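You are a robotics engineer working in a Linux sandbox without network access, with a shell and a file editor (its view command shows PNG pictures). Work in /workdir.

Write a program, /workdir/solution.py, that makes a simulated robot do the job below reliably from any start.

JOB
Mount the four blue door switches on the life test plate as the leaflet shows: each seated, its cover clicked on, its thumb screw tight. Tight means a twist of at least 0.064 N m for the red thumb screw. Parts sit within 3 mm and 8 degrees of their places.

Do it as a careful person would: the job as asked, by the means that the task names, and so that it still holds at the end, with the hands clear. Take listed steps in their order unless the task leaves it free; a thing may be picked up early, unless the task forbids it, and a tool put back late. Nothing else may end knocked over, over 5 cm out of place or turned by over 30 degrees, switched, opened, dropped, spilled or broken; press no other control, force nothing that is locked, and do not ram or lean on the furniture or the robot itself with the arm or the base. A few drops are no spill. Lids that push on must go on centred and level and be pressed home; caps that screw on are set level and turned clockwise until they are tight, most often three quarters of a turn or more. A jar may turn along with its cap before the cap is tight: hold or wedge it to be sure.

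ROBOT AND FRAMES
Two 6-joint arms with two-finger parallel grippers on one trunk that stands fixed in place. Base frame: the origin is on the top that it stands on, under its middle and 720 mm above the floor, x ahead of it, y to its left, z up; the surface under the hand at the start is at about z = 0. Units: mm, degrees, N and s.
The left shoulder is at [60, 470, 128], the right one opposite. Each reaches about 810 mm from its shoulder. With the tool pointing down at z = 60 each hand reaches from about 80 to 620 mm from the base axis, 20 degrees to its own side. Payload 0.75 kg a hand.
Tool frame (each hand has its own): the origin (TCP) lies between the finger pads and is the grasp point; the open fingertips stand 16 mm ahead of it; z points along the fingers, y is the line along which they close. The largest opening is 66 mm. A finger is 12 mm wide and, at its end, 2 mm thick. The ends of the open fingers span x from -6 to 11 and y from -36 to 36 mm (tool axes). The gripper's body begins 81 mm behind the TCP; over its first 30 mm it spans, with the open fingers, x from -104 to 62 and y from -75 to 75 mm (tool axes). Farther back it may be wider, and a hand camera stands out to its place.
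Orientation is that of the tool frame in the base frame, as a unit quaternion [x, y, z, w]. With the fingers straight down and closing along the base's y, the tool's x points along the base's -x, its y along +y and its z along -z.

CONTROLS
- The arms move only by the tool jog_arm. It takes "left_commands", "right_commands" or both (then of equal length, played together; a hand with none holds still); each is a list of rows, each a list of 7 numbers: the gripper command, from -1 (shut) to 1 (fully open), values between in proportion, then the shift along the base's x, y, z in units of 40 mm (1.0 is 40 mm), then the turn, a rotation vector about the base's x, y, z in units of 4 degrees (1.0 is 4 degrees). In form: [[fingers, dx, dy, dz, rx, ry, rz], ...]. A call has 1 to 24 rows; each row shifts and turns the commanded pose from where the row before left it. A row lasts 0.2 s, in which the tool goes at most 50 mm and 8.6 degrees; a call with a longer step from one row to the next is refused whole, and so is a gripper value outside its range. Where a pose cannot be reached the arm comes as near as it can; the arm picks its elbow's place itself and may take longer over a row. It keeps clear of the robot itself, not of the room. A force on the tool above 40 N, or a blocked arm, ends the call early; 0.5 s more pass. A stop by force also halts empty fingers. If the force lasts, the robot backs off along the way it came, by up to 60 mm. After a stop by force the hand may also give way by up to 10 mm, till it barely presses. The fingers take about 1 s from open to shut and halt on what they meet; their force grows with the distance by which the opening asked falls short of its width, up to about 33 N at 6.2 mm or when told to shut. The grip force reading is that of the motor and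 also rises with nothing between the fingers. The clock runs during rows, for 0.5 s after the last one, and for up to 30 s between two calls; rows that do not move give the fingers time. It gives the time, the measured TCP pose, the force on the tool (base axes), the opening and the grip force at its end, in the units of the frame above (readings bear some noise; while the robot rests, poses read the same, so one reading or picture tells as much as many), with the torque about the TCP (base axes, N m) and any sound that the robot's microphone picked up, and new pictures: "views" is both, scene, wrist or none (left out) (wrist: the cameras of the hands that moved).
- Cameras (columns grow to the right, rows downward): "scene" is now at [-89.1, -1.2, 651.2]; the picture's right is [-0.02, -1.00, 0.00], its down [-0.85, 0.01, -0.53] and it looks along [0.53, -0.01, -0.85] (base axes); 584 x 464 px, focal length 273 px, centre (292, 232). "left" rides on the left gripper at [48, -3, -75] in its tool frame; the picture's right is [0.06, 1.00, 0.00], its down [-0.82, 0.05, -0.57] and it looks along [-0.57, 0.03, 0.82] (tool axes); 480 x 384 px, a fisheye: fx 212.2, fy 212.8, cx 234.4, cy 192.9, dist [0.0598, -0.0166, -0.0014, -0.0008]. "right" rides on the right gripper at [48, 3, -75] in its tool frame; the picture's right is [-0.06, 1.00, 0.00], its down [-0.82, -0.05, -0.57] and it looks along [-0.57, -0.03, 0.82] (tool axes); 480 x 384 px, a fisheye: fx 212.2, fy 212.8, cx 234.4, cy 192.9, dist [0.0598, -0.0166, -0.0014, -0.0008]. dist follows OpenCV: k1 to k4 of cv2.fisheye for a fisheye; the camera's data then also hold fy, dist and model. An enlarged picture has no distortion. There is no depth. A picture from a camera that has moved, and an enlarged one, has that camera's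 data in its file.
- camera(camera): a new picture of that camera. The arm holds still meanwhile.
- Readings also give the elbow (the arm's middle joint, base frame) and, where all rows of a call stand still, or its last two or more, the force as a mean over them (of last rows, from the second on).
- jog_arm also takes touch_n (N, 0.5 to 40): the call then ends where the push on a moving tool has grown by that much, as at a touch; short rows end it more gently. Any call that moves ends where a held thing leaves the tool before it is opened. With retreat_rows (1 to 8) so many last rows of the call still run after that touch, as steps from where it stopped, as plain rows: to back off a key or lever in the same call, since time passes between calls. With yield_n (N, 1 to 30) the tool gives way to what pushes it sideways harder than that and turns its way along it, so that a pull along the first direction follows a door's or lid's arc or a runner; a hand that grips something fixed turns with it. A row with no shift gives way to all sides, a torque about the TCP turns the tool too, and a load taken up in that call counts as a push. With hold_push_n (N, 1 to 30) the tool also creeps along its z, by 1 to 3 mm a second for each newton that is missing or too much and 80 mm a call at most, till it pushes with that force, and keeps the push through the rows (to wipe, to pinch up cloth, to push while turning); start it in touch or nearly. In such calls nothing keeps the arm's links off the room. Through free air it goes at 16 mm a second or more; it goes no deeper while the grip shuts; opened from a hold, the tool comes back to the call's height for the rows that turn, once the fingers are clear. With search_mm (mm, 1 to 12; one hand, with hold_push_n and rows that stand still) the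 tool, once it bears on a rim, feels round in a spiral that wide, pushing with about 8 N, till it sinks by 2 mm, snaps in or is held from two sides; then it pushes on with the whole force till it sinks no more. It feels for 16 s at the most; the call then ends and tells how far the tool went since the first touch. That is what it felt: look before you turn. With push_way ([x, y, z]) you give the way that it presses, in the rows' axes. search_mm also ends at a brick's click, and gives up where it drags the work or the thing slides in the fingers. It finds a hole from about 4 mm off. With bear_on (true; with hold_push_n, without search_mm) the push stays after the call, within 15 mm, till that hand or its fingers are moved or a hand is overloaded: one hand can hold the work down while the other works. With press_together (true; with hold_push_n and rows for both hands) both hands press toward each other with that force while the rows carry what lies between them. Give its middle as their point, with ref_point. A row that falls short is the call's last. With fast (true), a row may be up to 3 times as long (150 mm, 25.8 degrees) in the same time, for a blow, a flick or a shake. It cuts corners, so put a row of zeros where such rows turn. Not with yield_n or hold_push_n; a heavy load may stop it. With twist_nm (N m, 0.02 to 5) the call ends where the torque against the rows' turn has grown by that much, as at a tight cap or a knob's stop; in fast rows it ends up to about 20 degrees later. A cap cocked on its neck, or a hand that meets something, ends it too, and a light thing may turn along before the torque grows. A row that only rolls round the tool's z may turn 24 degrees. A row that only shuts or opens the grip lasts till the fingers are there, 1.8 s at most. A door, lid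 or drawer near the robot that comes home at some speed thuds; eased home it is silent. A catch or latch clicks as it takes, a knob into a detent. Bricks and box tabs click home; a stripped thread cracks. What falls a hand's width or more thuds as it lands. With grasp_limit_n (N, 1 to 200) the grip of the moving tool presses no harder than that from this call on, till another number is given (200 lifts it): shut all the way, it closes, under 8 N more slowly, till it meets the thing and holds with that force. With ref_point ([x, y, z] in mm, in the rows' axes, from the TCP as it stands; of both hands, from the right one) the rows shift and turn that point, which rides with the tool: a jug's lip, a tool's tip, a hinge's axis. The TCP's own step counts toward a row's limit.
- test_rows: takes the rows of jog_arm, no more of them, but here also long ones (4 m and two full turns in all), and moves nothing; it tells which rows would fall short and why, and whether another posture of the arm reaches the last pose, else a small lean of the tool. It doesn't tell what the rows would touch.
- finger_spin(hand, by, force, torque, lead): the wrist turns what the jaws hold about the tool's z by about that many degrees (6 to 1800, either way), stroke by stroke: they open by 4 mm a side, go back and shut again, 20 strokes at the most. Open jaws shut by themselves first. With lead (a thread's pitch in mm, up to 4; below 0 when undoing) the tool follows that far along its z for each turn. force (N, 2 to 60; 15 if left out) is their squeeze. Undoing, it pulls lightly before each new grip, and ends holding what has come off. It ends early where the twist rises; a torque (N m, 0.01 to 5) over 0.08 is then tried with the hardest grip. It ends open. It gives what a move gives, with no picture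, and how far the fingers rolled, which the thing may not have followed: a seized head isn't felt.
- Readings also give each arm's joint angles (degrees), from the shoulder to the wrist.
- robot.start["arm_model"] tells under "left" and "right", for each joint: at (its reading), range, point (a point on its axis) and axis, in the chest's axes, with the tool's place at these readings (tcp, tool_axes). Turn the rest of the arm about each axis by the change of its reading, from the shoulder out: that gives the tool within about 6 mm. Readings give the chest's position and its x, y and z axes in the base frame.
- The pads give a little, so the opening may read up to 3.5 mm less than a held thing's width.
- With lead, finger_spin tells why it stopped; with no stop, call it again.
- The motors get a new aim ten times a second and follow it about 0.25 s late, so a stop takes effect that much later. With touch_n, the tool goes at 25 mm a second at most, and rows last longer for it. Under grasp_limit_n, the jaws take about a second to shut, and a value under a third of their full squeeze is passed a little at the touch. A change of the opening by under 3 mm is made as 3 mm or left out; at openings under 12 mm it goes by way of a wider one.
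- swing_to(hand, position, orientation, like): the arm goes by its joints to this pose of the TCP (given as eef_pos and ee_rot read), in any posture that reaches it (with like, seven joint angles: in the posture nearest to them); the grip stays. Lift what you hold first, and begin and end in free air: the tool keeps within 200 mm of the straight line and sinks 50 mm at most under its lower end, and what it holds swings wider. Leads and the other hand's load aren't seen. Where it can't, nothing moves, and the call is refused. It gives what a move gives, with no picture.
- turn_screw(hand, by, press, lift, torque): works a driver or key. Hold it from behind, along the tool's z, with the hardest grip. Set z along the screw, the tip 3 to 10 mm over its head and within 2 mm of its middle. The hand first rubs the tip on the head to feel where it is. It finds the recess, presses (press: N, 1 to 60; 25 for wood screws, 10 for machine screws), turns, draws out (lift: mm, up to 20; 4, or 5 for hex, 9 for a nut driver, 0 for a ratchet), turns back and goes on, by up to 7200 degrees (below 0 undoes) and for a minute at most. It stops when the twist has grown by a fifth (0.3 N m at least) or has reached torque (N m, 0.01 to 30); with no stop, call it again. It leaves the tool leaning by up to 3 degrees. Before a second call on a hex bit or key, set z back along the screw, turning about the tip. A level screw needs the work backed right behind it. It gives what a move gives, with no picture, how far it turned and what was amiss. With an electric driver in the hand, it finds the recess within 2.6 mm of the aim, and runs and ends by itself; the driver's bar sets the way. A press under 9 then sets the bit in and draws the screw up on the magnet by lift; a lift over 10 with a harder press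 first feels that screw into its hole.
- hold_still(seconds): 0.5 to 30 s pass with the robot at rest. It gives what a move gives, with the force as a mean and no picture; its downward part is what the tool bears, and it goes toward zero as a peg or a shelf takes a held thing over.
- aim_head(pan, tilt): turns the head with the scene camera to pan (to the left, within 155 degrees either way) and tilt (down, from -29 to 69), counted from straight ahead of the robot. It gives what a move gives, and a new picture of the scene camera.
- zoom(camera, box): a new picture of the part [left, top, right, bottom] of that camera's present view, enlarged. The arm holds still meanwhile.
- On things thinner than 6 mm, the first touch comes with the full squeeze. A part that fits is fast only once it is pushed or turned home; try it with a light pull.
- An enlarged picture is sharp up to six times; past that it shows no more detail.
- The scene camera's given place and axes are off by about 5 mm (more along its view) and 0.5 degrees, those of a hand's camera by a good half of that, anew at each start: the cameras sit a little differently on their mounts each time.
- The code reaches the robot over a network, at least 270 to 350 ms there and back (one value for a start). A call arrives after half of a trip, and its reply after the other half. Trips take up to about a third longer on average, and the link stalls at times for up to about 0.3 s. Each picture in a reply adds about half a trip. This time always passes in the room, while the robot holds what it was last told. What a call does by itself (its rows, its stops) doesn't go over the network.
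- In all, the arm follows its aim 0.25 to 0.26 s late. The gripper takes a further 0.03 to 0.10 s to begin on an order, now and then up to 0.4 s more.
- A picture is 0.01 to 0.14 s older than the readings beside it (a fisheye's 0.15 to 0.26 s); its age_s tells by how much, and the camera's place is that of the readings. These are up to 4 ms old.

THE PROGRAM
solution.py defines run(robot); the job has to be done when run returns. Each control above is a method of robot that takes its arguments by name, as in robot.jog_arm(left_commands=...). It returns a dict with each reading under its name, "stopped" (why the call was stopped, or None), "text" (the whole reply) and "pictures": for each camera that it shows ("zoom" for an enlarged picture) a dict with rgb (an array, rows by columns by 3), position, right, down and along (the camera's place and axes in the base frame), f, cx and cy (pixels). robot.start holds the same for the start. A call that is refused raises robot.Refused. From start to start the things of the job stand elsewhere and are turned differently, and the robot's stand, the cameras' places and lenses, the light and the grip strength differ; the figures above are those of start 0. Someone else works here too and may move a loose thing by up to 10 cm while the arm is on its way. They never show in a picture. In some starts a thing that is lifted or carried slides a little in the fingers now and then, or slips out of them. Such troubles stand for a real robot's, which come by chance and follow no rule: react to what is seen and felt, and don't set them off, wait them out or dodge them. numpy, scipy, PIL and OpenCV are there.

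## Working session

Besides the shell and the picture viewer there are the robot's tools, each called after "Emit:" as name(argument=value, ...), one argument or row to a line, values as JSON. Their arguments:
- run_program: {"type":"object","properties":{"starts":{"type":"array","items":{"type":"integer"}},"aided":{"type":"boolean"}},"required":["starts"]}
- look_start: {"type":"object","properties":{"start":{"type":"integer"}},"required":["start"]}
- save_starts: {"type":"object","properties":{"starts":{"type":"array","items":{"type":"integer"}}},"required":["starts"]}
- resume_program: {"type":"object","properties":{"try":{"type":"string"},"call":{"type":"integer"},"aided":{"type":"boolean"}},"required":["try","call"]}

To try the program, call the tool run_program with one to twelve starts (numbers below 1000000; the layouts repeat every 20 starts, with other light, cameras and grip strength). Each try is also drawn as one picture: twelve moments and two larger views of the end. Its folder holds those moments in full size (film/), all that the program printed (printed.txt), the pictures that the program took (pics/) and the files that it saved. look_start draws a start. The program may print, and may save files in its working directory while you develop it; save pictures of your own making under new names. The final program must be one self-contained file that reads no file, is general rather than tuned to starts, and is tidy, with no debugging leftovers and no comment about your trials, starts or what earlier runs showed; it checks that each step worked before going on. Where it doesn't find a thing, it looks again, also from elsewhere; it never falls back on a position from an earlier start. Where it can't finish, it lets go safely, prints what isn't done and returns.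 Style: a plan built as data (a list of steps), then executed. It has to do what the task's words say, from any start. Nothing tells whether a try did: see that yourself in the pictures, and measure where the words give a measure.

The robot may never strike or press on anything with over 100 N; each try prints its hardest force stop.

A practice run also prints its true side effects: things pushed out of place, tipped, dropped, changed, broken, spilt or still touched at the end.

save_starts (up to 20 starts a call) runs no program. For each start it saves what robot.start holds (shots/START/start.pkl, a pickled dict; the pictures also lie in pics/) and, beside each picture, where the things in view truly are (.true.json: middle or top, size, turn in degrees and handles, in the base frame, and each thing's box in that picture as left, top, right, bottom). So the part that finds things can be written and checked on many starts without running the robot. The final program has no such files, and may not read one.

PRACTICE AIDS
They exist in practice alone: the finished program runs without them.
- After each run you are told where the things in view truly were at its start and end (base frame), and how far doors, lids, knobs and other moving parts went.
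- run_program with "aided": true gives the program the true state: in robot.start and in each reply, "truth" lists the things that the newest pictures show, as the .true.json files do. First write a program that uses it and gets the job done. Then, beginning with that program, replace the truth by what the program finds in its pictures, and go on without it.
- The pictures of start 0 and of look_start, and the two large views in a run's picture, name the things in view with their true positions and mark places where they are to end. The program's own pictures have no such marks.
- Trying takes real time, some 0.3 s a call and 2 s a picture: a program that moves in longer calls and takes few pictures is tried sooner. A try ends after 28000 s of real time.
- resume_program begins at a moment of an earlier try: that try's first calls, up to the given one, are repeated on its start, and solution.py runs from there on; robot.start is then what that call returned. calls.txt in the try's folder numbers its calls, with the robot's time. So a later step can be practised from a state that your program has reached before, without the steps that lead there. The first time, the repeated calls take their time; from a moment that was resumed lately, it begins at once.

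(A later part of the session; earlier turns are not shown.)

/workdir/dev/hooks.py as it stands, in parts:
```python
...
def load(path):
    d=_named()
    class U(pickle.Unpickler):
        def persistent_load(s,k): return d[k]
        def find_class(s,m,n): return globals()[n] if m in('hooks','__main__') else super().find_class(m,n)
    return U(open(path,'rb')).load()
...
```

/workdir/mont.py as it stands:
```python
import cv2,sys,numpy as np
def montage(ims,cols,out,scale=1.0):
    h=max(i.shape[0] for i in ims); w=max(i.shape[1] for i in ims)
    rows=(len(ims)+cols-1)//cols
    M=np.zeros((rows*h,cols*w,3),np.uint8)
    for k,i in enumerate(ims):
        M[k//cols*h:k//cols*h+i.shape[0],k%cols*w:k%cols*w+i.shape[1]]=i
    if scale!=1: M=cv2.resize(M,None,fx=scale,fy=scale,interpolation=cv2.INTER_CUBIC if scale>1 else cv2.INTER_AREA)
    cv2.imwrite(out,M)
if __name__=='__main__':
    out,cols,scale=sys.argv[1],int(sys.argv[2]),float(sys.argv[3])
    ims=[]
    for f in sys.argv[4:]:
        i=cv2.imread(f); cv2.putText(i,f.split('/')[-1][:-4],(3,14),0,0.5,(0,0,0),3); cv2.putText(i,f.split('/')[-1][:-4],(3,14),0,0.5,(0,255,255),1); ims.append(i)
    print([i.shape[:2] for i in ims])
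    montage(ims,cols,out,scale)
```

```bash
cd /workdir/runs; awk '/=====.*cover at FL/{f=1} f' 038_start58/dev.txt | cut -c1-260 | grep -vE "anchor" | head -110
```

```text
 443  820.7 ===== 11 click on the cover at FL cpu 111
 443  820.7   choose 1 r co(375,-184) p1 o59 t24 q[ 31  15 116  36  41 102]->S(210,-50) t50 c24.8 0.5s
 446  830.4     travel left 2 to [259.1 480.3 219.7] err [ 1.5  0.5 -0.7] 9.7s
 448  835.9     travel right 1 to [ 375.7 -205.2   64.7] err [-0.4  1.9  0.9] 5.5s
 449  835.9   inspect co(392,-185,10|90) q0.61 (0.24 0.22 0.01 0.00 0.65 0.21 0.65 0.17 0.16 0.18 0.32) moved [17.3 -0.5 -1.6] [-164.4   -0.9    0.9] 1.1s low -0.1
 449  835.9   choose 1 r co(392,-185) p1 o66 t40 q[ 51  44  71 -21  98 -30]->S(210,-50) t50 c12.9 0.2s
 452  847.7     travel right 3 to [ 393.6 -151.0   54.7] err [0.7 1.1 3.2] 11.8s
 453  847.7   inspect co(374,-185,12|73) q0.59 (0.22 0.22 0.10 0.08 0.63 0.04 0.64 0.06 0.10 0.10 0.21) moved [-18.4  -0.2   2.0] [163.8   1.2   0.1] 1.3s low -0.3
 453  847.7   choose 1 r co(374,-185) p1 o59 t23 q[ 31  15 116  35  41 103]->S(210,-50) t50 c22.7 0.6s
 456  860.3     travel right 3 to [ 374.7 -207.4   64.4] err [ 0.2 -0.2 -0.0] 12.6s
 457  860.3   inspect co(357,-185,10|89) q0.61 (0.23 0.22 0.00 0.03 0.64 0.22 0.65 0.19 0.18 0.17 0.64) moved [-16.7   0.2  -1.9] [ -0.5  24.9 178.0] 1.3s low -0.1
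 457  860.3   choose 1 r co(357,-185) p1 o66 t39 q[ 54  40  79 -20  95 -26]->S(210,-50) t49 c16.4 0.6s
 460  872.7     travel right 3 to [ 357.2 -153.2   51.6] err [-0.5 -0.7 -0.1] 12.4s
 461  872.7   inspect co(374,-185,12|74) q0.62 (0.23 0.22 0.10 0.11 0.66 0.06 0.66 0.04 0.11 0.09 0.21) moved [17.0 -0.0  1.8] [  -0.3  -24.1 -178.2] 1.2s low -0.4
 461  872.7   choose 1 r co(374,-185) p1 o59 t24 q[ 31  15 116  36  41 102]->S(210,-50) t50 c23.9 0.5s
 461  872.7 TROUBLE click on the cover at FL : no cover could be taken as it lay
 461  872.7 recover
 464  879.3       glide z86.2 err [-0.6 -0.2  0.6] F [-2.3 -3.1  0.9] open 65.5
 466  885.1     travel right 2 to [ 260.8 -468.8  221.3] err [ 0.1 -1.4 -1.6] 5.8s
 466  885.1 ===== 11 click on the cover at FL cpu 121
 473  885.1 survey 2.4s missing [0, 0, 0] sc(519,-113,9|90) sc(226,129,9|89) sc(305,-135,8|84) sc(349,-86,9|89) co(376,-184,12|74) fixtures 9
 473  885.1   choose 1 r co(376,-184) p1 o59 t24 q[ 31  15 115  35  41 102]->S(210,-50) t50 c24.0 0.5s
 475  898.1     travel right 1 to [ 376.7 -206.8   64.1] err [-0.1  0.1  0.1] 13.0s
 476  898.1   inspect co(359,-185,10|89) q0.61 (0.22 0.24 0.00 0.02 0.64 0.21 0.65 0.20 0.16 0.15 0.65) moved [-17.1  -0.6  -1.8] [  0.3  24.1 178.2] 1.4s low -0.1
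 476  898.1   choose 1 r co(359,-185) p1 o66 t39 q[ 54  40  79 -20  95 -26]->S(210,-50) t49 c24.4 0.8s
 479  910.9     travel right 3 to [ 358.2 -151.7   52.3] err [-0.9  0.8  0.6] 12.8s
 480  910.9   inspect co(340,-185,12|73) q0.60 (0.24 0.23 0.13 0.11 0.64 0.07 0.64 0.05 0.11 0.09 0.20) moved [-18.7  -0.1   2.0] [163.5   1.1  -0.7] 2.0s low -0.3
 480  910.9   choose 1 r co(340,-185) p1 o59 t23 q[ 34  11 122  36  39 104]->S(210,-50) t50 c22.8 0.9s
 483  924.4     travel right 3 to [ 340.8 -207.2   64.0] err [-0.4  0.0 -0.4] 13.5s
 484  924.4   inspect co(357,-193,13|73) q0.23 (0.23 0.23 0.00 0.01 0.00 0.23 0.01 0.22 0.16 0.15 0.10) moved [17.1 -7.7  0.2] [ 0.1 -3.5 -0.4] 2.3s low -1.0
 484  924.4 TROUBLE click on the cover at FL : the cover is not where it was
 484  924.4 recover
 487  931.7       glide z105.0 err [ 0.6 -0.8 -0.4] F [ 0.4 -0.1 -0.5] open 59.4
 489  938.7     travel right 2 to [ 259.8 -467.6  221.6] err [-1.0 -0.2 -1.3] 7.0s
 489  938.7 ===== 11 click on the cover at FL cpu 134
 496  938.7 survey 9.0s missing [0, 0, 0] sc(519,-113,9|90) sc(226,129,8|89) sc(305,-135,8|84) sc(349,-86,9|89) co(375,-184,12|74) fixtures 9
 496  938.7   choose 1 r co(375,-184) p1 o59 t24 q[ 31  15 116  36  41 102]->S(210,-50) t50 c24.8 1.0s
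 498  959.8     travel right 1 to [ 374.9 -206.0   64.2] err [-0.7  1.1  0.4] 21.1s
 499  959.8   inspect co(390,-185,11|89) q0.60 (0.23 0.23 0.01 0.00 0.32 0.21 0.64 0.17 0.17 0.18 0.64) moved [15.0 -0.6 -1.5] [  0.6  24.1 178.3] 1.9s low -0.0
 499  959.8   choose 1 r co(390,-185) p1 o66 t49 q[ 53  49  66 -26 106 150]->S(235,-50) t40 c13.7 0.3s
 501  968.6     travel right 3 to [ 388.0 -146.5   49.0] err [-2.0  2.7  0.5] 8.8s
 502  968.6   inspect co(370,-188,10|161) q0.43 (0.00 0.00 0.00 0.00 0.00 0.00 0.00 0.00 0.17 0.64 0.17) moved [-19.7  -3.7  -0.5] [-62.5  61.3 -43.6] 1.5s low 4.3
 502  968.6 TROUBLE click on the cover at FL : the cover is not where it was
 502  968.6 recover
 505  975.0     said jog_arm ['right hand out of reach, approached as far as the arm can: row 7 (row 7: joint 5 at its end (1 is at the shoulder); short by 9.0 mm and 0.0 degrees)']
 506  976.1       glide z78.4 err [-2.0 -6.6 -3.5] F [ 0.4  1.4 -0.6] open 65.5
 506  976.1 TROUBLE free the hands : the right arm was held up (out of reach)
 506  976.1 recover
 509  979.5     said jog_arm ['right hand out of reach, approached as far as the arm can: row 2 (row 2: joint 5 at its end (1 is at the shoulder); short by 6.0 mm and 0.0 degrees)']
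 510  980.6       glide z104.7 err [ -0.2 -33.7 -29.0] F [ 2.8  3.7 -0.4] open 65.5
 510  980.6 TROUBLE free the hands : the right arm was held up (out of reach)
 510  980.6 recover
 513  984.0     said jog_arm ['right hand out of reach, approached as far as the arm can: row 2 (row 2: joint 5 at its end (1 is at the shoulder); short by 6.0 mm and 0.0 degrees)']
 514  985.1       glide z104.8 err [ -0.7 -33.0 -28.9] F [ 1.0  1.8 -0.4] open 65.5
 514  985.1 TROUBLE free the hands : the right arm was held up (out of reach)
 514  985.1 recover
 517  988.5     said jog_arm ['right hand out of reach, approached as far as the arm can: row 2 (row 2: joint 5 at its end (1 is at the shoulder); short by 7.0 mm and 0.0 degrees)']
 518  989.5       glide z105.3 err [  0.6 -33.9 -29.0] F [1.6 1.6 0.3] open 65.5
 518  989.5 TROUBLE free the hands : the right arm was held up (out of reach)
 518  989.5 END cpu 150 ['click on the cover at FL']
```

```bash
cd /workdir/runs; ls 038_start51/o03[67]* 038_start51/o038* | tr '\n' ' '; python3 ../mont.py /tmp/m.png 4 0.8 038_start51/o0377_seek.jpg 038_start51/o0380_around.jpg 038_start51/o0383_seek.jpg 038_start51/o0386_inspect.jpg 038_start58/o0449_inspect.jpg 038_start58/o0453_inspect.jpg 038_start58/o0457_inspect.jpg 038_start58/o0502_inspect.jpg; awk '/FORCED DROP \(.cover/{f=1} f' 038_start58/dev.txt | grep -vE "^ *[0-9]+ +[0-9.]+ +(glide|anchor|travel)" | cut -c1-200 | head -14
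```

```text
038_start51/o0374_survey.jpg 038_start51/o0377_seek.jpg 038_start51/o0380_around.jpg 038_start51/o0381_seek.jpg 038_start51/o0382_seek.jpg 038_start51/o0383_seek.jpg 038_start51/o0386_inspect.jpg 038_start51/o0389_inspect.jpg [(480, 480), (480, 480), (480, 480), (480, 480), (480, 480), (480, 480), (480, 480), (480, 480)]
 304  582.7 FORCED DROP ('cover', 'RL') (0, 0, 28)
 305  584.0       opening 37.2 -> 37.2 moved [ 0.4 -0.0 -0.2] F [-1.3  3.3 -0.8] grip 0.1
 306  585.8 TROUBLE click on the cover at RL : dropped on purpose
 306  585.8 recover
 311  595.8 ===== 9 click on the cover at RL cpu 94
 318  595.8 survey 4.3s missing [0, 0, 0] sc(519,-113,9|90) sc(226,129,9|89) sc(305,-135,8|85) sc(349,-86,9|89) co(199,200,9|0) co(375,-184,12|74) co(155,-111,9|0) fixtures 9
 318  595.8   choose 3 l co(199,200) p0 o39 t0 q[ 63   5 128   4  48 133]->M(322,79) t0 c0.0 0.1s
 321  609.6   inspect co(199,201,9|0) q0.75 (0.75 0.75 0.71) moved [ 0.4  0.4 -0.1] [-0.3 -0.8 -0.0] 0.2s low 0.3
 321  609.6   choose 1 l co(199,201) p0 o39 t0 q[ 63   4 129   3  47 134]->M(322,79) t0 c-3.0 0.1s
 326  617.9       opening 0 -> 21.2 moved [ 0.6 -0.3 -0.7] F [1.0 0.1 1.1] grip 33.0
 328  620.0   in hand open 21.2 q 0.76 0.78 change [ 0.8 -0.4 -1.2] [-0.4  0.5  0.1] centre [ 3.1 -0.4 11.3]
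 331  625.8   sight q0.57 [-0.0 -0.2 -0.0 -0.1 -0.9 -0.2] q [57 24 84  3 71 58]
 331  625.8   in hand open 21.2 q 0.75 0.75 change [ 0.2  0.0 -0.4] [ 0.2  0.2 -0.3] centre [ 3.2 -0.4 10.9]
 334  631.1   lowered to [-0.2 -0.7 17.3 -0.3 -0.0 -0.1]
```

View /tmp/m.png

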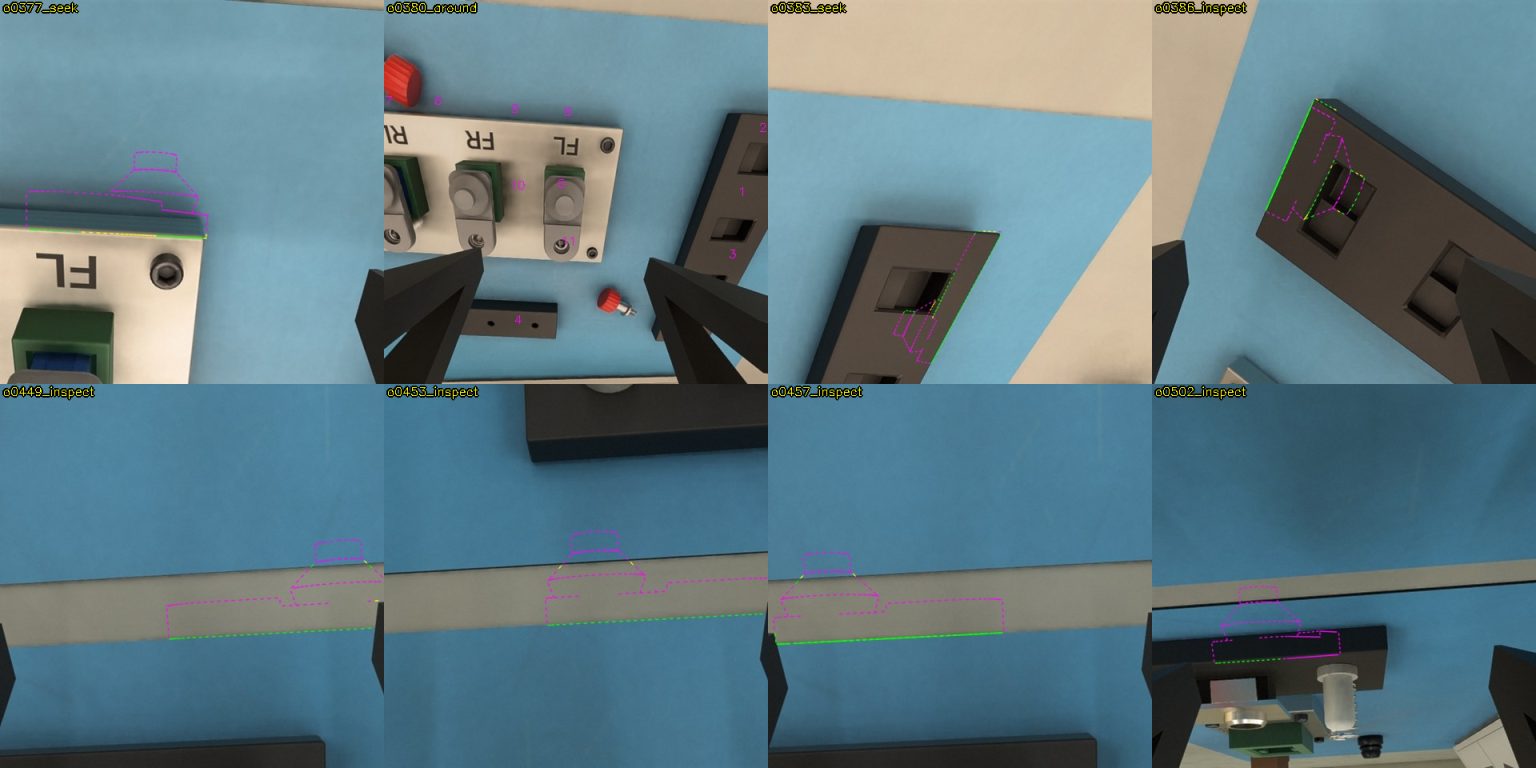

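```bash
cd /workdir/runs; python3 - <<'EOF'
import pickle
s=pickle.load(open('/workdir/shots/0/start.pkl','rb'))
m=s['arm_model']
for side in ('left','right'):
    a=m[side]; print(side, {k:(v if k!='joints' else [(j['range']) for j in v]) for k,v in a.items()} if isinstance(a,dict) else a)
EOF
for s in 52 53 55 61; do echo "== $s"; grep -E "TROUBLE|PUSH|suspects|FORCED|seek|look around|survey" 038_start$s/dev.txt | sed -E 's/\(0\.[0-9]+( [0-9.]+)+\)//; s/(missing \[[0-9, ]+\]).*/\1/' | cut -c1-170; done
```

```text
left {'at': [27.36, -10.52, 0.0, 90.29, -0.08, 101.39, 27.18], 'range': [[-175.0, 175.0], [-104.0, 70.0], [0.0, 0.0], [2.0, 178.0], [-175.0, 175.0], [-105.0, 126.0], [-175.0, 175.0]], 'point': [[60.0, 470.0, -48.0], [60.0, 470.0, 0.0], [60.0, 470.0, 0.0], [63.4, 468.3, 305.9], [238.2, 377.8, 341.4], [325.6, 332.6, 359.1], [323.7, 333.7, 254.4]], 'axis': [[0.0, 0.0, -1.0], [0.4596, 0.8881, 0.0], [0.0, 0.0, 0.0], [0.4596, 0.8881, 0.0], [-0.874, 0.4523, -0.1776], [0.4594, 0.8883, 0.0015], [0.0173, -0.0106, 0.9998]], 'slides': [False, False, False, False, False, False, False], 'tcp': [322.2, 334.7, 159.4], 'tool_axes': [[-0.9999, 0.0019, 0.0165], [0.0021, 0.9999, 0.0106], [-0.0165, 0.0106, -0.9998]]}
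right {'at': [0.12, -3.68, 0.0, 99.31, -0.13, 85.55, -0.32], 'range': [[-175.0, 175.0], [-104.0, 70.0], [0.0, 0.0], [2.0, 178.0], [-175.0, 175.0], [-105.0, 126.0], [-175.0, 175.0]], 'point': [[60.0, -470.0, -48.0], [60.0, -470.0, 0.0], [60.0, -470.0, 0.0], [100.2, -469.9, 303.2], [299.2, -469.5, 283.6], [398.7, -469.3, 273.8], [396.6, -469.5, 169.1]], 'axis': [[0.0, 0.0, 1.0], [-0.0021, 1.0, 0.0], [0.0, 0.0, 0.0], [-0.0021, 1.0, 0.0], [0.9952, 0.0021, -0.098], [-0.0023, 1.0, -0.0022], [-0.0205, -0.0023, -0.9998]], 'slides': [False, False, False, False, False, False, False], 'tcp': [394.7, -469.7, 74.1], 'tool_axes': [[-0.9998, -0.007, 0.0197], [-0.0071, 1.0, -0.0021], [-0.0197, -0.0023, -0.9998]]}
== 52
  25   14.6 survey 9.6s missing [0, 0, 0]
  79  156.1 survey 5.3s missing [0, 0, 0]
 176  344.7 FORCED DROP ('switch', 'FL') (6, -44, 48)
 178  347.9 TROUBLE seat the switch at FL : dropped on purpose
 192  358.3 survey 3.6s missing [1, 0, 0]
 192  358.3   suspects switch [(56, 133, 10)]
 195  372.5   seek sw(353,193,20|86) q0.55  moved [-1.4  5.2 10.7]  10.3s low -1.0
 264  492.7 survey 2.4s missing [0, 0, 0]
 330  620.9 FORCED DROP ('cover', 'FR') (-3, -43, 43)
 332  624.0 TROUBLE click on the cover at FR : dropped on purpose
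 346  634.6 survey 3.8s missing [0, 1, 0]
 346  634.6   suspects cover [(-5, 0, 16), (-148, 279, 10)]
 349  648.9   seek co(145,319,10|89) q0.23  moved [ -2.7 -11.7   0.9]  8.0s low -0.1
 352  661.9   look around cover [(421, 95), (421, 55), (422, 13), (286, 52), (280, 29), (318, 56), (279, -22)]
 353  661.9   seek co(382,92,24|128) q0.60  moved [-29.7   0.1   4.1]  9.5s low 9.4
 391  761.5 TROUBLE click on the cover at FL : the cover is not where it was
 406  783.7 survey 4.6s missing [0, 1, 0]
 406  783.7   suspects cover [(-17, -2, 32), (-148, 277, 10)]
 409  800.5   seek co(305,59,20|122) q0.60  moved [ 23.8   7.0 -11.4]  11.5s low 11.9
 416  842.6 TROUBLE click on the cover at FL : the cover is not where it was
 430  867.4 survey 7.7s missing [0, 1, 0]
 430  867.4   suspects cover [(-17, -2, 32), (-148, 279, 10)]
 433  887.5   seek co(269,53,34|74) q0.57  moved [-13.0   1.5   2.6]  21.9s low 10.7
 448 1003.3 TROUBLE click on the cover at FL : the cover is not where it was
 463 1040.0 survey 6.6s missing [0, 1, 0]
 463 1040.0   suspects cover [(-17, -2, 32), (-148, 279, 10)]
 466 1058.9   seek co(269,54,34|74) q0.59  moved [-12.7   2.2   2.2]  21.0s low 10.3
 469 1083.7 PUSH at [-3.8  1.6 33.2] ('left', array([40.2,  1.6, 31.0]), array([-87.8,   1.6,  31.0]), 'tilt 0', array([ 57.0,  33.0,  70.0,  -2.0,  76.0, -31.0])) 8.2s
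 494 1154.0 TROUBLE click on the cover at FL : no cover could be taken as it lay
 508 1164.9 survey 7.6s missing [0, 1, 0]
 508 1164.9   suspects cover [(-39, 10, 14), (-148, 277, 10), (-100, 26, 10)]
 511 1186.7   seek co(266,62,12|175) q0.61  moved [ 6.4 -0.7 -2.0]  16.9s low 2.5
 603 1414.2 TROUBLE click on the cover at FL : the cover does not go into its place
 617 1424.4 survey 3.4s missing [0, 0, 0]
 654 1485.9 survey 3.6s missing [0, 0, 0]
 971 2119.4 FORCED DROP ('screw', 'FL') (2, -34, 41)
 973 2122.6 TROUBLE put in the screw at FL : dropped on purpose
 986 2131.8 survey 4.0s missing [0, 0, 0]
1009 2210.9 TROUBLE put in the screw at FL : the screw is not where it was
1024 2227.1 survey 5.0s missing [0, 0, 0]
== 53
  21   10.4 survey 9.5s missing [0, 0, 0]
  70  133.9 survey 5.4s missing [0, 0, 0]
 182  336.3 FORCED DROP ('switch', 'FL') (-8, 38, 41)
 184  339.4 TROUBLE seat the switch at FL : dropped on purpose
 196  349.7 survey 3.7s missing [1, 0, 0]
 196  349.7   suspects switch [(-15, 142, 10)]
 199  361.8   seek sw(254,206,8|85) q0.53  moved [15.6  9.1 -1.6]  1.3s low 0.1
 210  387.9 TROUBLE seat the switch at FL : the part slipped out of the left hand
 223  398.0 survey 3.9s missing [1, 0, 0]
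 223  398.0   suspects switch [(11, 245, 10)]
 226  410.4   seek sw(266,303,22|116) q0.56  moved [ 0.8  4.0 12.7]  8.8s low -1.3
 229  422.6 PUSH at [ 11.3 249.3  22.7] ('left', array([ 55.3, 249.3,   3.5]), array([-64.7, 249.3,   3.5]), 'tilt 11', array([ 43.0,   5.0, 122.0, -13.0,  61.0, -42.0]))
 253  471.9 TROUBLE seat the switch at FL : no switch could be taken as it lay
 265  481.1 survey 3.8s missing [0, 0, 0]
 318  568.7 survey 2.0s missing [0, 0, 0]
 333  599.0 FORCED DROP ('cover', 'RR') (30, 17, 54)
 335  602.1 TROUBLE click on the cover at RR : dropped on purpose
 346  610.4 survey 3.5s missing [0, 1, 0]
 346  610.4   suspects cover [(72, -14, 10)]
 349  624.9   seek co(322,38,13|110) q0.68  moved [-3.1 -1.6  3.6]  9.4s low -1.2
 539 1044.0 survey 4.0s missing [0, 0, 0]
 877 1721.8 FORCED DROP ('screw', 'FL') (0, 0, 28)
 879 1724.9 TROUBLE put in the screw at FL : dropped on purpose
 891 1735.1 survey 4.0s missing [0, 0, 1]
 891 1735.1   suspects screw [(72, 93, 10)]
 894 1750.3   seek sc(349,129,18|179) q0.01  moved [ 23.4 -18.5   8.3]  7.0s low -0.0
 897 1760.2   look around screw [(297, 133)]
 898 1760.2   seek sc(287,132,56|21) q0.36  moved [-0.2 -0.8  6.7]  6.7s low 39.0
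 901 1771.9   look around screw [(308, 144)]
 902 1771.9   seek sc(278,131,62|0) q0.58  moved [-13.5  -6.0  12.6]  6.6s low 44.3
== 55
  21   14.3 survey 9.8s missing [0, 0, 0]
  70  145.9 survey 5.6s missing [0, 0, 0]
 195  395.1 FORCED DROP ('switch', 'FL') (-17, -24, 47)
 197  398.3 TROUBLE seat the switch at FL : dropped on purpose
 209  408.3 survey 3.9s missing [1, 0, 0]
 209  408.3   suspects switch [(11, 55, 16)]
 212  422.3   seek sw(330,96,25|58) q0.55  moved [ 6.8 -7.9  9.8]  10.4s low 12.8
 215  437.1 PUSH at [18.1 47.7 25.0] ('left', array([62.1, 47.7, 20.0]), array([-57.9,  47.7,  20.0]), 'tilt 11', array([ 47.0,  20.0,  94.0,  13.0,  54.0, 132.0])) 2.9s
 239  494.5 TROUBLE seat the switch at FL : no switch could be taken as it lay
 252  508.4 survey 3.7s missing [1, 0, 0]
 252  508.4   suspects switch [(-57, 24, 10)]
 255  522.8   seek sw(259,78,21|86) q0.60  moved [ 3.6  4.6 11.7]  10.0s low -0.3
 286  596.2 TROUBLE seat the switch at FL : the part slipped out of the left hand
 297  604.2 survey 3.9s missing [1, 0, 0]
 297  604.2   suspects switch [(-51, -6, 10)]
 300  618.6   seek sw(259,54,11|111) q0.67  moved [-1.6 10.7  1.1]  12.5s low 0.6
 367  746.8 survey 2.7s missing [0, 0, 0]
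 507 1035.5 FORCED DROP ('cover', 'FL') (21, 40, 41)
 509 1038.6 TROUBLE click on the cover at FL : dropped on purpose
 521 1048.3 survey 5.4s missing [0, 1, 0]
 521 1048.3   suspects cover [(25, 132, 10)]
 524 1064.7   seek co(346,187,8|121) q0.69  moved [ 8.0  6.7 -1.6]  18.1s low -0.5
 580 1200.4 survey 3.2s missing [0, 0, 0]
 583 1218.1 TROUBLE put in the screw at RR : the screw is not where it was
 595 1230.6 survey 3.0s missing [0, 0, 0]
 810 1654.6 FORCED DROP ('screw', 'FR') (0, 0, 28)
 812 1657.8 TROUBLE put in the screw at FR : dropped on purpose
 824 1668.3 survey 4.5s missing [0, 0, 1]
 824 1668.3   suspects screw [(76, 35, 10)]
 827 1684.3   seek sc(408,70,9|90) q0.00  moved [ 19.1 -13.8  -0.0]  7.1s low 0.0
 830 1695.8   look around screw [(359, 74)]
 831 1695.8   seek sc(338,75,62|0) q0.53  moved [-9.2  0.5 12.2]  8.0s low 43.9
== 61
  21   14.5 survey 10.6s missing [0, 0, 0]
  73  156.1 survey 5.3s missing [0, 0, 0]
 111  238.7 FORCED DROP ('switch', 'RL') (18, 18, 46)
 113  241.8 TROUBLE seat the switch at RL : dropped on purpose
 125  252.0 survey 4.9s missing [1, 0, 0]
 125  252.0   suspects switch [(23, -2, 18)]
 128  267.8   seek sw(345,43,23|56) q0.57  moved [17.5 -5.0  5.9]  13.0s low 10.6
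 131  286.5 PUSH at [40.0 -6.6 24.1] ('left', array([84.0, -3.6, 20.0]), array([-52.0,  -3.6,  20.0]), 'tilt 11', array([49.0, 31.0, 76.0, 12.0, 62.0, 46.0])) 2.1s
 148  330.9 TROUBLE seat the switch at RL : no switch could be taken as it lay
 160  340.8 survey 4.0s missing [1, 0, 0]
 160  340.8   suspects switch [(-5, 1, 16)]
 163  355.3   seek sw(308,49,24|54) q0.49  moved [ 9.3 -1.9  8.3]  10.5s low 10.8
 166  368.7 PUSH at [ 4.5 -1.6 24.6] ('left', array([48.5, -1.6, 20.0]), array([-55.5,  -1.6,  20.0]), 'tilt 0', array([  55.0,   33.0,   72.0,    3.0,   73.0, -124.0])) 
 189  415.3 TROUBLE seat the switch at RL : no switch could be taken as it lay
 202  427.8 survey 3.8s missing [1, 0, 0]
 202  427.8   suspects switch [(-64, -6, 10)]
 205  442.3   seek sw(251,39,7|84) q0.51  moved [11.1 -5.0 -2.2]  1.5s low -0.5
 284  588.8 PUSH at [-53.4 -10.9   8.4] ('right', array([-50.4,  33.1,   3.5]), array([ -50.4, -166.9,    3.5]), 'tilt 15', array([67.0, 39.0, 65.0, 11.0, 61.0, 63.0])) 1
 321  661.6 TROUBLE seat the switch at FL : no switch could be taken as it lay
 333  671.5 survey 4.3s missing [1, 0, 0]
 333  671.5   suspects switch [(-69, -196, 10)]
 336  684.9   seek sw(244,-152,8|84) q0.58  moved [10.0 -7.4 -1.8]  1.5s low -0.2
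 388  770.1 survey 2.5s missing [0, 0, 0]
 425  842.0 FORCED DROP ('cover', 'RL') (44, 40, 42)
 427  845.0 TROUBLE click on the cover at RL : dropped on purpose
 440  857.5 survey 5.4s missing [0, 1, 0]
 440  857.5   suspects cover [(25, 0, 18), (135, 191, 20)]
 443  872.5   seek co(429,219,33|112) q0.50  moved [-10.6 -21.7  13.9]  7.5s low 13.9
 446  884.0   look around cover [(425, 9), (425, 50), (424, 90), (389, 218), (425, -17), (331, 48), (265, 89), (282, 26), (282, 75)]
 447  884.0   seek co(390,2,22|122) q0.48  moved [-27.4  -8.1   2.8]  9.2s low 8.9
 448  884.0   seek co(392,26,18|121) q0.59  moved [-24.8 -23.7  -1.1]  16.0s low 8.9
 552 1148.3 TROUBLE click on the cover at FL : the fingers shut to 0.0 mm on the cover
 565 1159.8 survey 3.2s missing [0, 0, 0]
 573 1191.1 TROUBLE click on the cover at FL : the fingers shut to 0.0 mm on the cover
 586 1202.8 survey 3.5s missing [0, 0, 0]
 589 1217.3 PUSH at [100.7 -45.6  27.0] ('left', array([ 56.7, -42.6,  20.0]), array([152.7, -42.6,  20.0]), 'tilt 11', array([54.0, 34.0, 71.0, 11.0, 63.0, 52.0])) 1.9s
 610 1269.2 TROUBLE click on the cover at FL : no cover could be taken as it lay
 622 1280.2 survey 3.7s missing [0, 0, 0]
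 674 1389.8 survey 3.7s missing [0, 0, 0]
 689 1432.2 FORCED DROP ('screw', 'RR') (13, 6, 49)
 691 1435.2 TROUBLE put in the screw at RR : dropped on purpose
 703 1445.8 survey 3.4s missing [0, 0, 0]
 918 1898.0 TROUBLE put in the screw at FR : the screw is not where it was
 930 1910.8 survey 4.6s missing [0, 0, 0]
```

```bash
cd /workdir; ls; wc -l src/*; cat src/a_geometry.py src/b_body.py
```

```text
build.sh
dev
mk.sh
mont.py
pics
runs
safe_solution.py
shots
snap
solution.py
src
start0
   84 src/a_geometry.py
  124 src/b_body.py
  155 src/c_models.py
  256 src/d_vision.py
  241 src/e_arm.py
  264 src/f_survey.py
  314 src/g_plan.py
  470 src/h_job.py
 1908 total
import itertools
from collections import Counter
from collections.abc import Callable
from dataclasses import dataclass, replace
from functools import cache, cached_property, partial

import cv2
import numpy as np
from numpy.linalg import inv, norm
from scipy.optimize import least_squares
from scipy.spatial import ConvexHull
from scipy.spatial.transform import Rotation

cv2.setNumThreads(1)


# ---------------------------------------------------------------- geometry (mm, degrees)

UP = np.array([0.0, 0.0, 1.0])


def rot(vector):
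    """Rotation matrix of a rotation vector."""
    return cv2.Rodrigues(np.radians(np.asarray(vector, float)))[0]


def rotvec(matrix):
    return Rotation.from_matrix(matrix[:3, :3]).as_rotvec(degrees=True)


def pose(rotation=np.eye(3), position=(0, 0, 0)):
    matrix = np.eye(4)
    matrix[:3, :3], matrix[:3, 3] = rotation, position
    return matrix


def shift(x=0.0, y=0.0, z=0.0):
    return pose(position=(x, y, z))


def turn(x=0.0, y=0.0, z=0.0):
    return pose(rot((x, y, z)))


def twist(values):
    """The pose given by a shift and a rotation vector."""
    return pose(rot(values[3:]), values[:3])


def apply(frame, points):
    return np.asarray(points, float) @ frame[:3, :3].T + frame[:3, 3]


def unit(vectors):
    return vectors / np.maximum(norm(vectors, axis=-1, keepdims=True), 1e-9)


def angle_between(a, b):
    return np.degrees(np.arccos(np.clip(unit(np.asarray(a, float)) @ unit(np.asarray(b, float)), -1, 1)))


def least_turn(a, b):
    """The smallest rotation that takes direction a to direction b."""
    return rot(unit(np.cross(a, b)) * angle_between(a, b))


def turned_about(frame, rotation, point):
    """The frame after a rotation about a point."""
    return shift(*point) @ pose(rotation) @ shift(*-np.asarray(point)) @ frame


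def gap(a, b):
    """Distance and angle between two poses."""
    return norm(a[:3, 3] - b[:3, 3]), norm(rotvec(a[:3, :3] @ b[:3, :3].T))


def close(frames, other, distance, angle):
    """Which of the poses lie within a distance and an angle of another."""
    cosine = ((frames[..., :3, :3] * other[:3, :3]).sum((-1, -2)) - 1) / 2
    return (norm(frames[..., :3, 3] - other[:3, 3], axis=-1) < distance) & (cosine > np.cos(np.radians(angle)))


def blend(a, b, share):
    return pose(rot(rotvec(b[:3, :3] @ a[:3, :3].T) * share) @ a[:3, :3], a[:3, 3] + (b[:3, 3] - a[:3, 3]) * share)


# ---------------------------------------------------------------- solid models

ANY, BLUE, RED, GREEN, DARK, GREY, STEEL, MIRROR = range(8)   # what a surface looks like


def box(x0, x1, y0, y1, z0, z1):
    return np.array(list(itertools.product((x0, x1), (y0, y1), (z0, z1))), float)


def arc(x, y, radius, start=0, span=360, count=24):
    angles = np.radians(start + np.linspace(0, span, count, endpoint=span < 360))
    return np.c_[x + radius * np.cos(angles), y + radius * np.sin(angles)]


def at_height(outline, z):
    return np.c_[outline, np.full(len(outline), z)]


def prism(outline, z0, z1):
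    return np.vstack([at_height(outline, z0), at_height(outline, z1)])


def lathe(x, y, *profile, count=24):
    """Corners of a round solid about a vertical axis; the profile lists (radius, z)."""
    return np.vstack([at_height(arc(x, y, radius, count=count), z) for radius, z in profile])


class Body:
    """A thing made of convex solids, (corners, stuff) each, with rings that mark its holes (anticlockwise from outside)."""

    def __init__(self, solids, rings=(), spacing=1.5):
        self.solids = [corners for corners, _ in solids]
        self.stuff = [stuff for _, stuff in solids]
        self.corners = np.vstack([*self.solids, *rings])
        self.planes, self.balls, edges, first = [], [], [], 0
        for corners in self.solids:
            hull = ConvexHull(corners)
            self.planes.append(np.unique(hull.equations.round(5), axis=0))
            middle = (corners.min(0) + corners.max(0)) / 2
            self.balls.append((middle, norm(corners - middle, axis=1).max()))
            for face, (triangle, others) in enumerate(zip(hull.simplices, hull.neighbors)):
                for k, other in enumerate(others):
                    normals = hull.equations[[face, other], :3]
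                    if face < other and normals[0] @ normals[1] < 0.9999:
                        edges.append((*(first + np.delete(triangle, k)), normals, False))
            first += len(corners)
        for ring in rings:
            outward = unit(np.cross(ring[1] - ring[0], ring[2] - ring[1]))
            edges += [(first + k, first + (k + 1) % len(ring), np.array([outward, outward]), True) for k in range(len(ring))]
            first += len(ring)
        samples = []
        for i, j, normals, is_ring in edges:
            length = norm(self.corners[j] - self.corners[i])
            count = max(1, round(length / spacing))
            samples += [(i, j, (k + 0.5) / count, length / count, normals, is_ring) for k in range(count)]
        self.i, self.j, self.share, self.length, self.normals, self.is_ring = map(np.array, zip(*samples))
        run = self.corners[self.j] - self.corners[self.i]
        self.points, self.tangents = self.corners[self.i] + run * self.share[:, None], unit(run)
        self.sharp = self.is_ring | ((self.normals[:, 0] * self.normals[:, 1]).sum(1) < 0.85)
        self.low, self.high = self.corners.min(0), self.corners.max(0)
        self.middle, self.bounds = (self.low + self.high) / 2, box(*np.c_[self.low, self.high].ravel())

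    def cast(self, origin, rays):
        """Range, stuff and surface normal of what each unit ray meets first."""
        ranges, stuff, normals = np.full(len(rays), np.inf), np.full(len(rays), ANY), np.zeros((len(rays), 3))
        for planes, (middle, radius), material in zip(self.planes, self.balls, self.stuff):
            offset = middle - origin
            near = np.flatnonzero(offset @ offset - (rays @ offset) ** 2 <= radius ** 2)
            if not len(near):
                continue
            slope = rays[near] @ planes[:, :3].T
            slope[np.abs(slope) < 1e-9] = 1e-9
            reach = -(planes[:, :3] @ origin + planes[:, 3]) / slope
            entries = np.where(slope < 0, reach, -np.inf)
            entry = entries.max(1)
            hit = (entry < np.where(slope > 0, reach, np.inf).min(1)) & (entry > 0) & (entry < ranges[near])
            near = near[hit]
            ranges[near], stuff[near], normals[near] = entry[hit], material, planes[entries[hit].argmax(1), :3]
        return ranges, stuff, normals

    def distance(self, points, most=30.0):
        """How far each point lies outside, up to most; below zero inside."""
        distances = np.zeros(len(points)) + most
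        near = np.flatnonzero((np.abs(points - self.middle) - (self.high - self.low) / 2).max(1) < most)
        for planes in self.planes if len(near) else ():
            distances[near] = np.minimum(distances[near], (points[near] @ planes[:, :3].T + planes[:, 3]).max(1))
        return distances

    def outline(self, eye, screens=()):
        """Edge samples that an eye sees past the screens, (body, pose) each, and the stuff on their two sides."""
        sight = self.points - eye
        facing = np.einsum("nkd,nd->nk", self.normals, sight) < 0
        index = np.flatnonzero(np.where(self.sharp, facing.any(1), facing[:, 0] != facing[:, 1]))
        ranges, rays = norm(sight[index], axis=1), unit(sight[index])
        across = np.cross(rays, self.tangents[index])
        keep = self.cast(eye, rays)[0] > ranges - np.where(self.is_ring[index], 5.5, 0.4)
        keep &= (norm(across, axis=1) > 0.3) & (range_to(screens, eye, rays) > ranges)
        index, across = index[keep], unit(across[keep])
        sides = np.vstack([sight[index] - 0.3 * across, sight[index] + 0.3 * across])
        ranges, stuff, normals = (v.reshape(2, len(index), *v.shape[1:]) for v in self.cast(eye, unit(sides)))
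        creased = ((normals[0] * normals[1]).sum(1) < 0.85) & (stuff[0] != MIRROR) & (stuff[0] != DARK)
        stepped = np.abs(np.minimum(ranges[0], 1e4) - np.minimum(ranges[1], 1e4)) > 2.5
        keep = self.is_ring[index] | (stuff[0] != stuff[1]) | ((stuff[0] != ANY) & (creased | stepped))
        stuff[:, self.is_ring[index]] = ANY
        return index[keep], across[keep], stuff[:, keep]


def range_to(things, eye, rays):
    """How far each unit ray gets from an eye among the things, (body, pose) each."""
    ranges = [body.cast(apply(inv(frame), eye), rays @ frame[:3, :3])[0] for body, frame in things]
    return np.min([np.full(len(rays), np.inf), *ranges], axis=0)


def distance_to(things, points, most=30.0):
    """How far each point lies from the nearest of the things, up to most."""
    flat = np.reshape(points, (-1, 3))
    return np.min([body.distance(apply(inv(frame), flat), most) for body, frame in things], axis=0).reshape(np.shape(points)[:-1])


def near(things, point, reach):
    """Those of the things that come within reach of a point."""
    return [thing for thing in things if distance_to([thing], point, reach) < reach]
```

```bash
cd /workdir; cat src/c_models.py
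```

```text
# ---------------------------------------------------------------- the things of the job
# A switch, a cover and a station have their origin under the plunger and x toward the screw hole.
# A screw has its origin at the tip and z toward the head. Fixtures have theirs on the bench.

HOLE = 27.5     # from the plunger to the screw hole
STATIONS = {"RR": -78, "RL": -26, "FR": 26, "FL": 78}   # along the plate's y
X, Y, Z = np.eye(3)


@dataclass
class Pinch:
    """Two opposite faces by which a part can be held."""
    centre: tuple
    axis: np.ndarray
    width: float
    depth: float    # how far the fingertips should reach past the centre,
    least: float    # and how far they must


@dataclass(eq=False)
class Kind:
    """One of the three kinds of parts."""
    name: str
    body: Body
    colour: int
    leans: dict         # turns from upright in which it may rest, and how unlikely and unhandy each is
    righted: tuple      # the handiest of those, and turns from which it falls into that by itself
    pinches: list       # it is mounted by the first
    home: np.ndarray    # its pose at a station
    most_tilt: float    # of the hand that mounts it
    blind: tuple        # the side from which a camera sees little of it, and what it costs to hold it so
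    sure: float         # the quality of a fit from close by that needs no second thought,
    plausible: float    # and the least that is believed
    spins: tuple = (0,)     # turns about its z that leave it the same

    def resting(self, lean, step=15):
        """Its poses on the bench with its middle over the origin, at every step of a full turn."""
        frame = pose(rot(lean)) @ shift(*-self.body.middle)
        return np.array([shift(z=-self.lowest(frame)) @ turn(z=yaw) @ frame for yaw in range(0, 360, step)])

    @cached_property
    def tumbled(self):
        """Poses with its middle at the origin, turned every which way."""
        turns = Rotation.random(1200 if len(self.spins) == 1 else 300, random_state=0).as_matrix()
        return np.array([pose(rotation) for rotation in turns]) @ shift(*-self.body.middle)

    def lowest(self, frame):
        return apply(frame, self.body.corners)[:, 2].min()

    def settled(self, frame):
        """The pose turned about its middle into the nearest way of resting, and set on the bench."""
        frame = self.alike(frame)[0]
        up = max((frame[:3, :3] @ rot(lean)[2] for lean in self.leans), key=lambda up: up[2])
        frame = turned_about(frame, least_turn(up, UP), apply(frame, self.body.middle))
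        return shift(z=-self.lowest(frame)) @ frame

    def alike(self, frame):
        """All the poses that look the same as this one."""
        if len(self.spins) > 1:
            frame = frame @ turn(z=np.degrees(np.arctan2(frame[2, 1], frame[2, 0])))
        return np.array([frame @ turn(z=spin) for spin in self.spins])


@dataclass(eq=False)
class Part:
    kind: Kind
    frame: np.ndarray
    laid: tuple = ()    # the poses in which it has been laid down

    @property
    def middle(self):
        return apply(self.frame, self.kind.body.middle)

    def overlaps(self, other, eye):
        """Whether it shows to an eye largely in the same place as another part."""
        rays = unit(apply(self.frame, self.kind.body.points[::4]) - eye)
        return np.isfinite(range_to([(other.kind.body, other.frame)], eye, rays)).mean() > 0.3


def make_switch():
    tab = np.vstack([[[-8.25, -8.5], [-8.25, 8.5]], arc(27.3, 0, 8.5, -90, 180, 11)])
    return Body([(box(-6.8, 5.35, -6.65, 6.65, 0, 23.8), BLUE),
                 (box(5.35, 8.7, -6.65, 6.65, 8.2, 23.8), BLUE),
                 (box(8.7, 16.4, -6.65, 6.65, 5.8, 23.8), BLUE),
                 (prism(tab, 23.8, 26), MIRROR),
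                 (box(-7.25, 13.4, -7.15, 7.15, 26, 27), BLUE),
                 (lathe(0, 0, (2.7, 27), (2.7, 38.1), count=16), DARK)],
                [at_height(arc(HOLE, 0, 3.45, count=14), 26)])


def make_cover():
    rear = np.vstack([arc(-6.4, 6.5, 4.5, 90, 90, 6), arc(-6.4, -6.5, 4.5, 180, 90, 6), [[14, -11], [14, 11]]])
    front = np.vstack([[[14, -11], [14, 11]], arc(27.25, 0, 11, -90, 180, 13)])
    hollow = np.vstack([[[-7.5, 7.4], [-7.5, -7.4]], arc(27.3, 0, 7.4, -90, 180, 9)])
    underside = [at_height(hollow, 0), at_height(arc(0, 0, 4.9, count=14), 3.9), at_height(arc(27.4, 0, 3.5, count=12), 2.8)]
    return Body([(prism(rear, 0, 5.45), GREY),
                 (prism(front, 0, 7.1), GREY),
                 (lathe(0, 0, (9.3, 5.45), (10.7, 9.4), (5.2, 14.7)), GREY),
                 (lathe(0, 0, (5, 14.7), (5, 18.5), count=20), GREY)],
                [at_height(arc(27.4, 0, 5, count=18), 7.1), *(ring[::-1] for ring in underside)])


def make_screw():
    return Body([(lathe(0, 0, (1.8, 0), (1.8, 10.5), count=12), STEEL),
                 (lathe(0, 0, (7, 10.5), (7, 12.2)), STEEL),
                 (lathe(0, 0, (4.5, 12.2), (4.5, 24.6), count=16), STEEL),
                 (lathe(0, 0, (9.1, 24.6), (9.95, 25.4), (9.95, 35.8), (9.1, 36.6), count=32), RED)])


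def make_plate():
    solids, rings = [(box(-33.6, 53, -111.2, 111.2, 0, 11.7), STEEL)], []
    solids += [(lathe(x, y, (4.1, 11.7), (4.1, 15.9), count=12), DARK) for x in (-25.1, 44.8) for y in (-103, 103)]
    for y in STATIONS.values():
        loops = [at_height([[x0, y - w], [x1, y - w], [x1, y + w], [x0, y + w]], z) for x0, x1, w, z in (
            (-11.7, 20.75, 11.9, 11.7), (-11.7, 20.75, 11.9, 27.8), (-8.8, 18.6, 8.65, 27.8),
            (-7.3, 17.1, 7.15, 26.3), (-7.3, 17.1, 7.15, 11.7))]
        solids += [(np.vstack([loop[[k, (k + 1) % 4]] for loop in loops]), GREEN) for k in range(4)]
        solids += [(box(5.9, 17.1, y - 7.15, y + 7.15, 11.7, 19.7), GREEN),
                   (lathe(HOLE, y, (5.15, 11.7), (5.15, 38.2), count=16), MIRROR)]
        rings.append(at_height(arc(HOLE, y, 3.25, count=12), 38.2))
    return Body(solids, rings, spacing=2)


def make_fingers(opening):
    """The ends of both fingers, in the tool frame."""
    wedge = np.vstack([box(-1.7, 8.4, 0, 1.6, 16, 16), box(-16.2, 15.7, 3.95, 20.5, -24, -24)])[::2] + [0, opening / 2, 0]
    return Body([(wedge * [1, side, 1], DARK) for side in (1, -1)])


SWITCH = Kind("switch", make_switch(), BLUE,
              leans={(0, 29, 0): 0, (0, 0, 0): 0.01, (85, 0, 0): 0.05, (-85, 0, 0): 0.05, (0, 159, 0): 0.12},
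              righted=((0, 29, 0), (0, 70, 0)),
              pinches=[Pinch((6, 0, 24.9), Y, 17, 7.7, 2.5), Pinch((13.8, 0, 24.9), X, 44.1, 7, 4)],
              home=shift(0.2, 0, 14.3), most_tilt=21, blind=((0.47, 0, 0.88), 8), sure=0.68, plausible=0.35)
COVER = Kind("cover", make_cover(), GREY,
             leans={(0, 0, 0): 0, (90, 0, 0): 0.04, (-90, 0, 0): 0.04, (0, 161, 0): 0.04},
             righted=((0, 0, 0), (35, 0, 0), (-35, 0, 0), (0, 62, 0)),
             pinches=[Pinch((9, 0, 5), Y, 22, 3.8, 0), Pinch((13.7, 0, 5), X, 49.2, 6, 0)],
             home=shift(0.2, 0, 37.8), most_tilt=11, blind=(Z, 0), sure=0.7, plausible=0.45)
SCREW = Kind("screw", make_screw(), RED,
             leans={(0, -90, 0): 0, (0, 180, 0): 0.05}, righted=((0, -90, 0), (0, -120, 0)),
             pinches=[Pinch((0, 0, 30.6), Y, 20, 5, 1.5), Pinch((0, 0, 18.3), Z, 36.6, 5, 3)],
             home=shift(HOLE + 0.3, 0, 37.5), most_tilt=61, blind=(Z, 50), sure=0.6, plausible=0.33, spins=tuple(range(0, 360, 15)))
KINDS = (SWITCH, COVER, SCREW)

PLATE = make_plate()
HOLDER = Body([(box(-16, 16, -80, 80, 0, 16), DARK)], spacing=3)
CARRIER = Body([(box(-25, 25, -88, 88, 0, 16), DARK)], spacing=3)
LEAFLET = Body([(np.vstack([box(0, 153, -210, 210, 0, 0), box(153, 153, -210, 210, 265, 265)]), STEEL)], spacing=10)
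POLE = Body([(lathe(0, 0, (53, 0), (53, 8)), DARK), (box(-32, 30, -37, 37, 0, 70), DARK),
             (np.vstack([lathe(0, 0, (20, 60)), lathe(-70, 0, (20, 360))]), DARK)], spacing=10)
FLOOR = (Body([(box(-500, 1000, -1000, 1000, -100, 0), ANY)], spacing=500), np.eye(4))
ARM_BASE = Body([(lathe(0, 0, (110, 0), (110, 20)), DARK), (lathe(0, 0, (75, 0), (75, 150)), DARK)], spacing=10)
```

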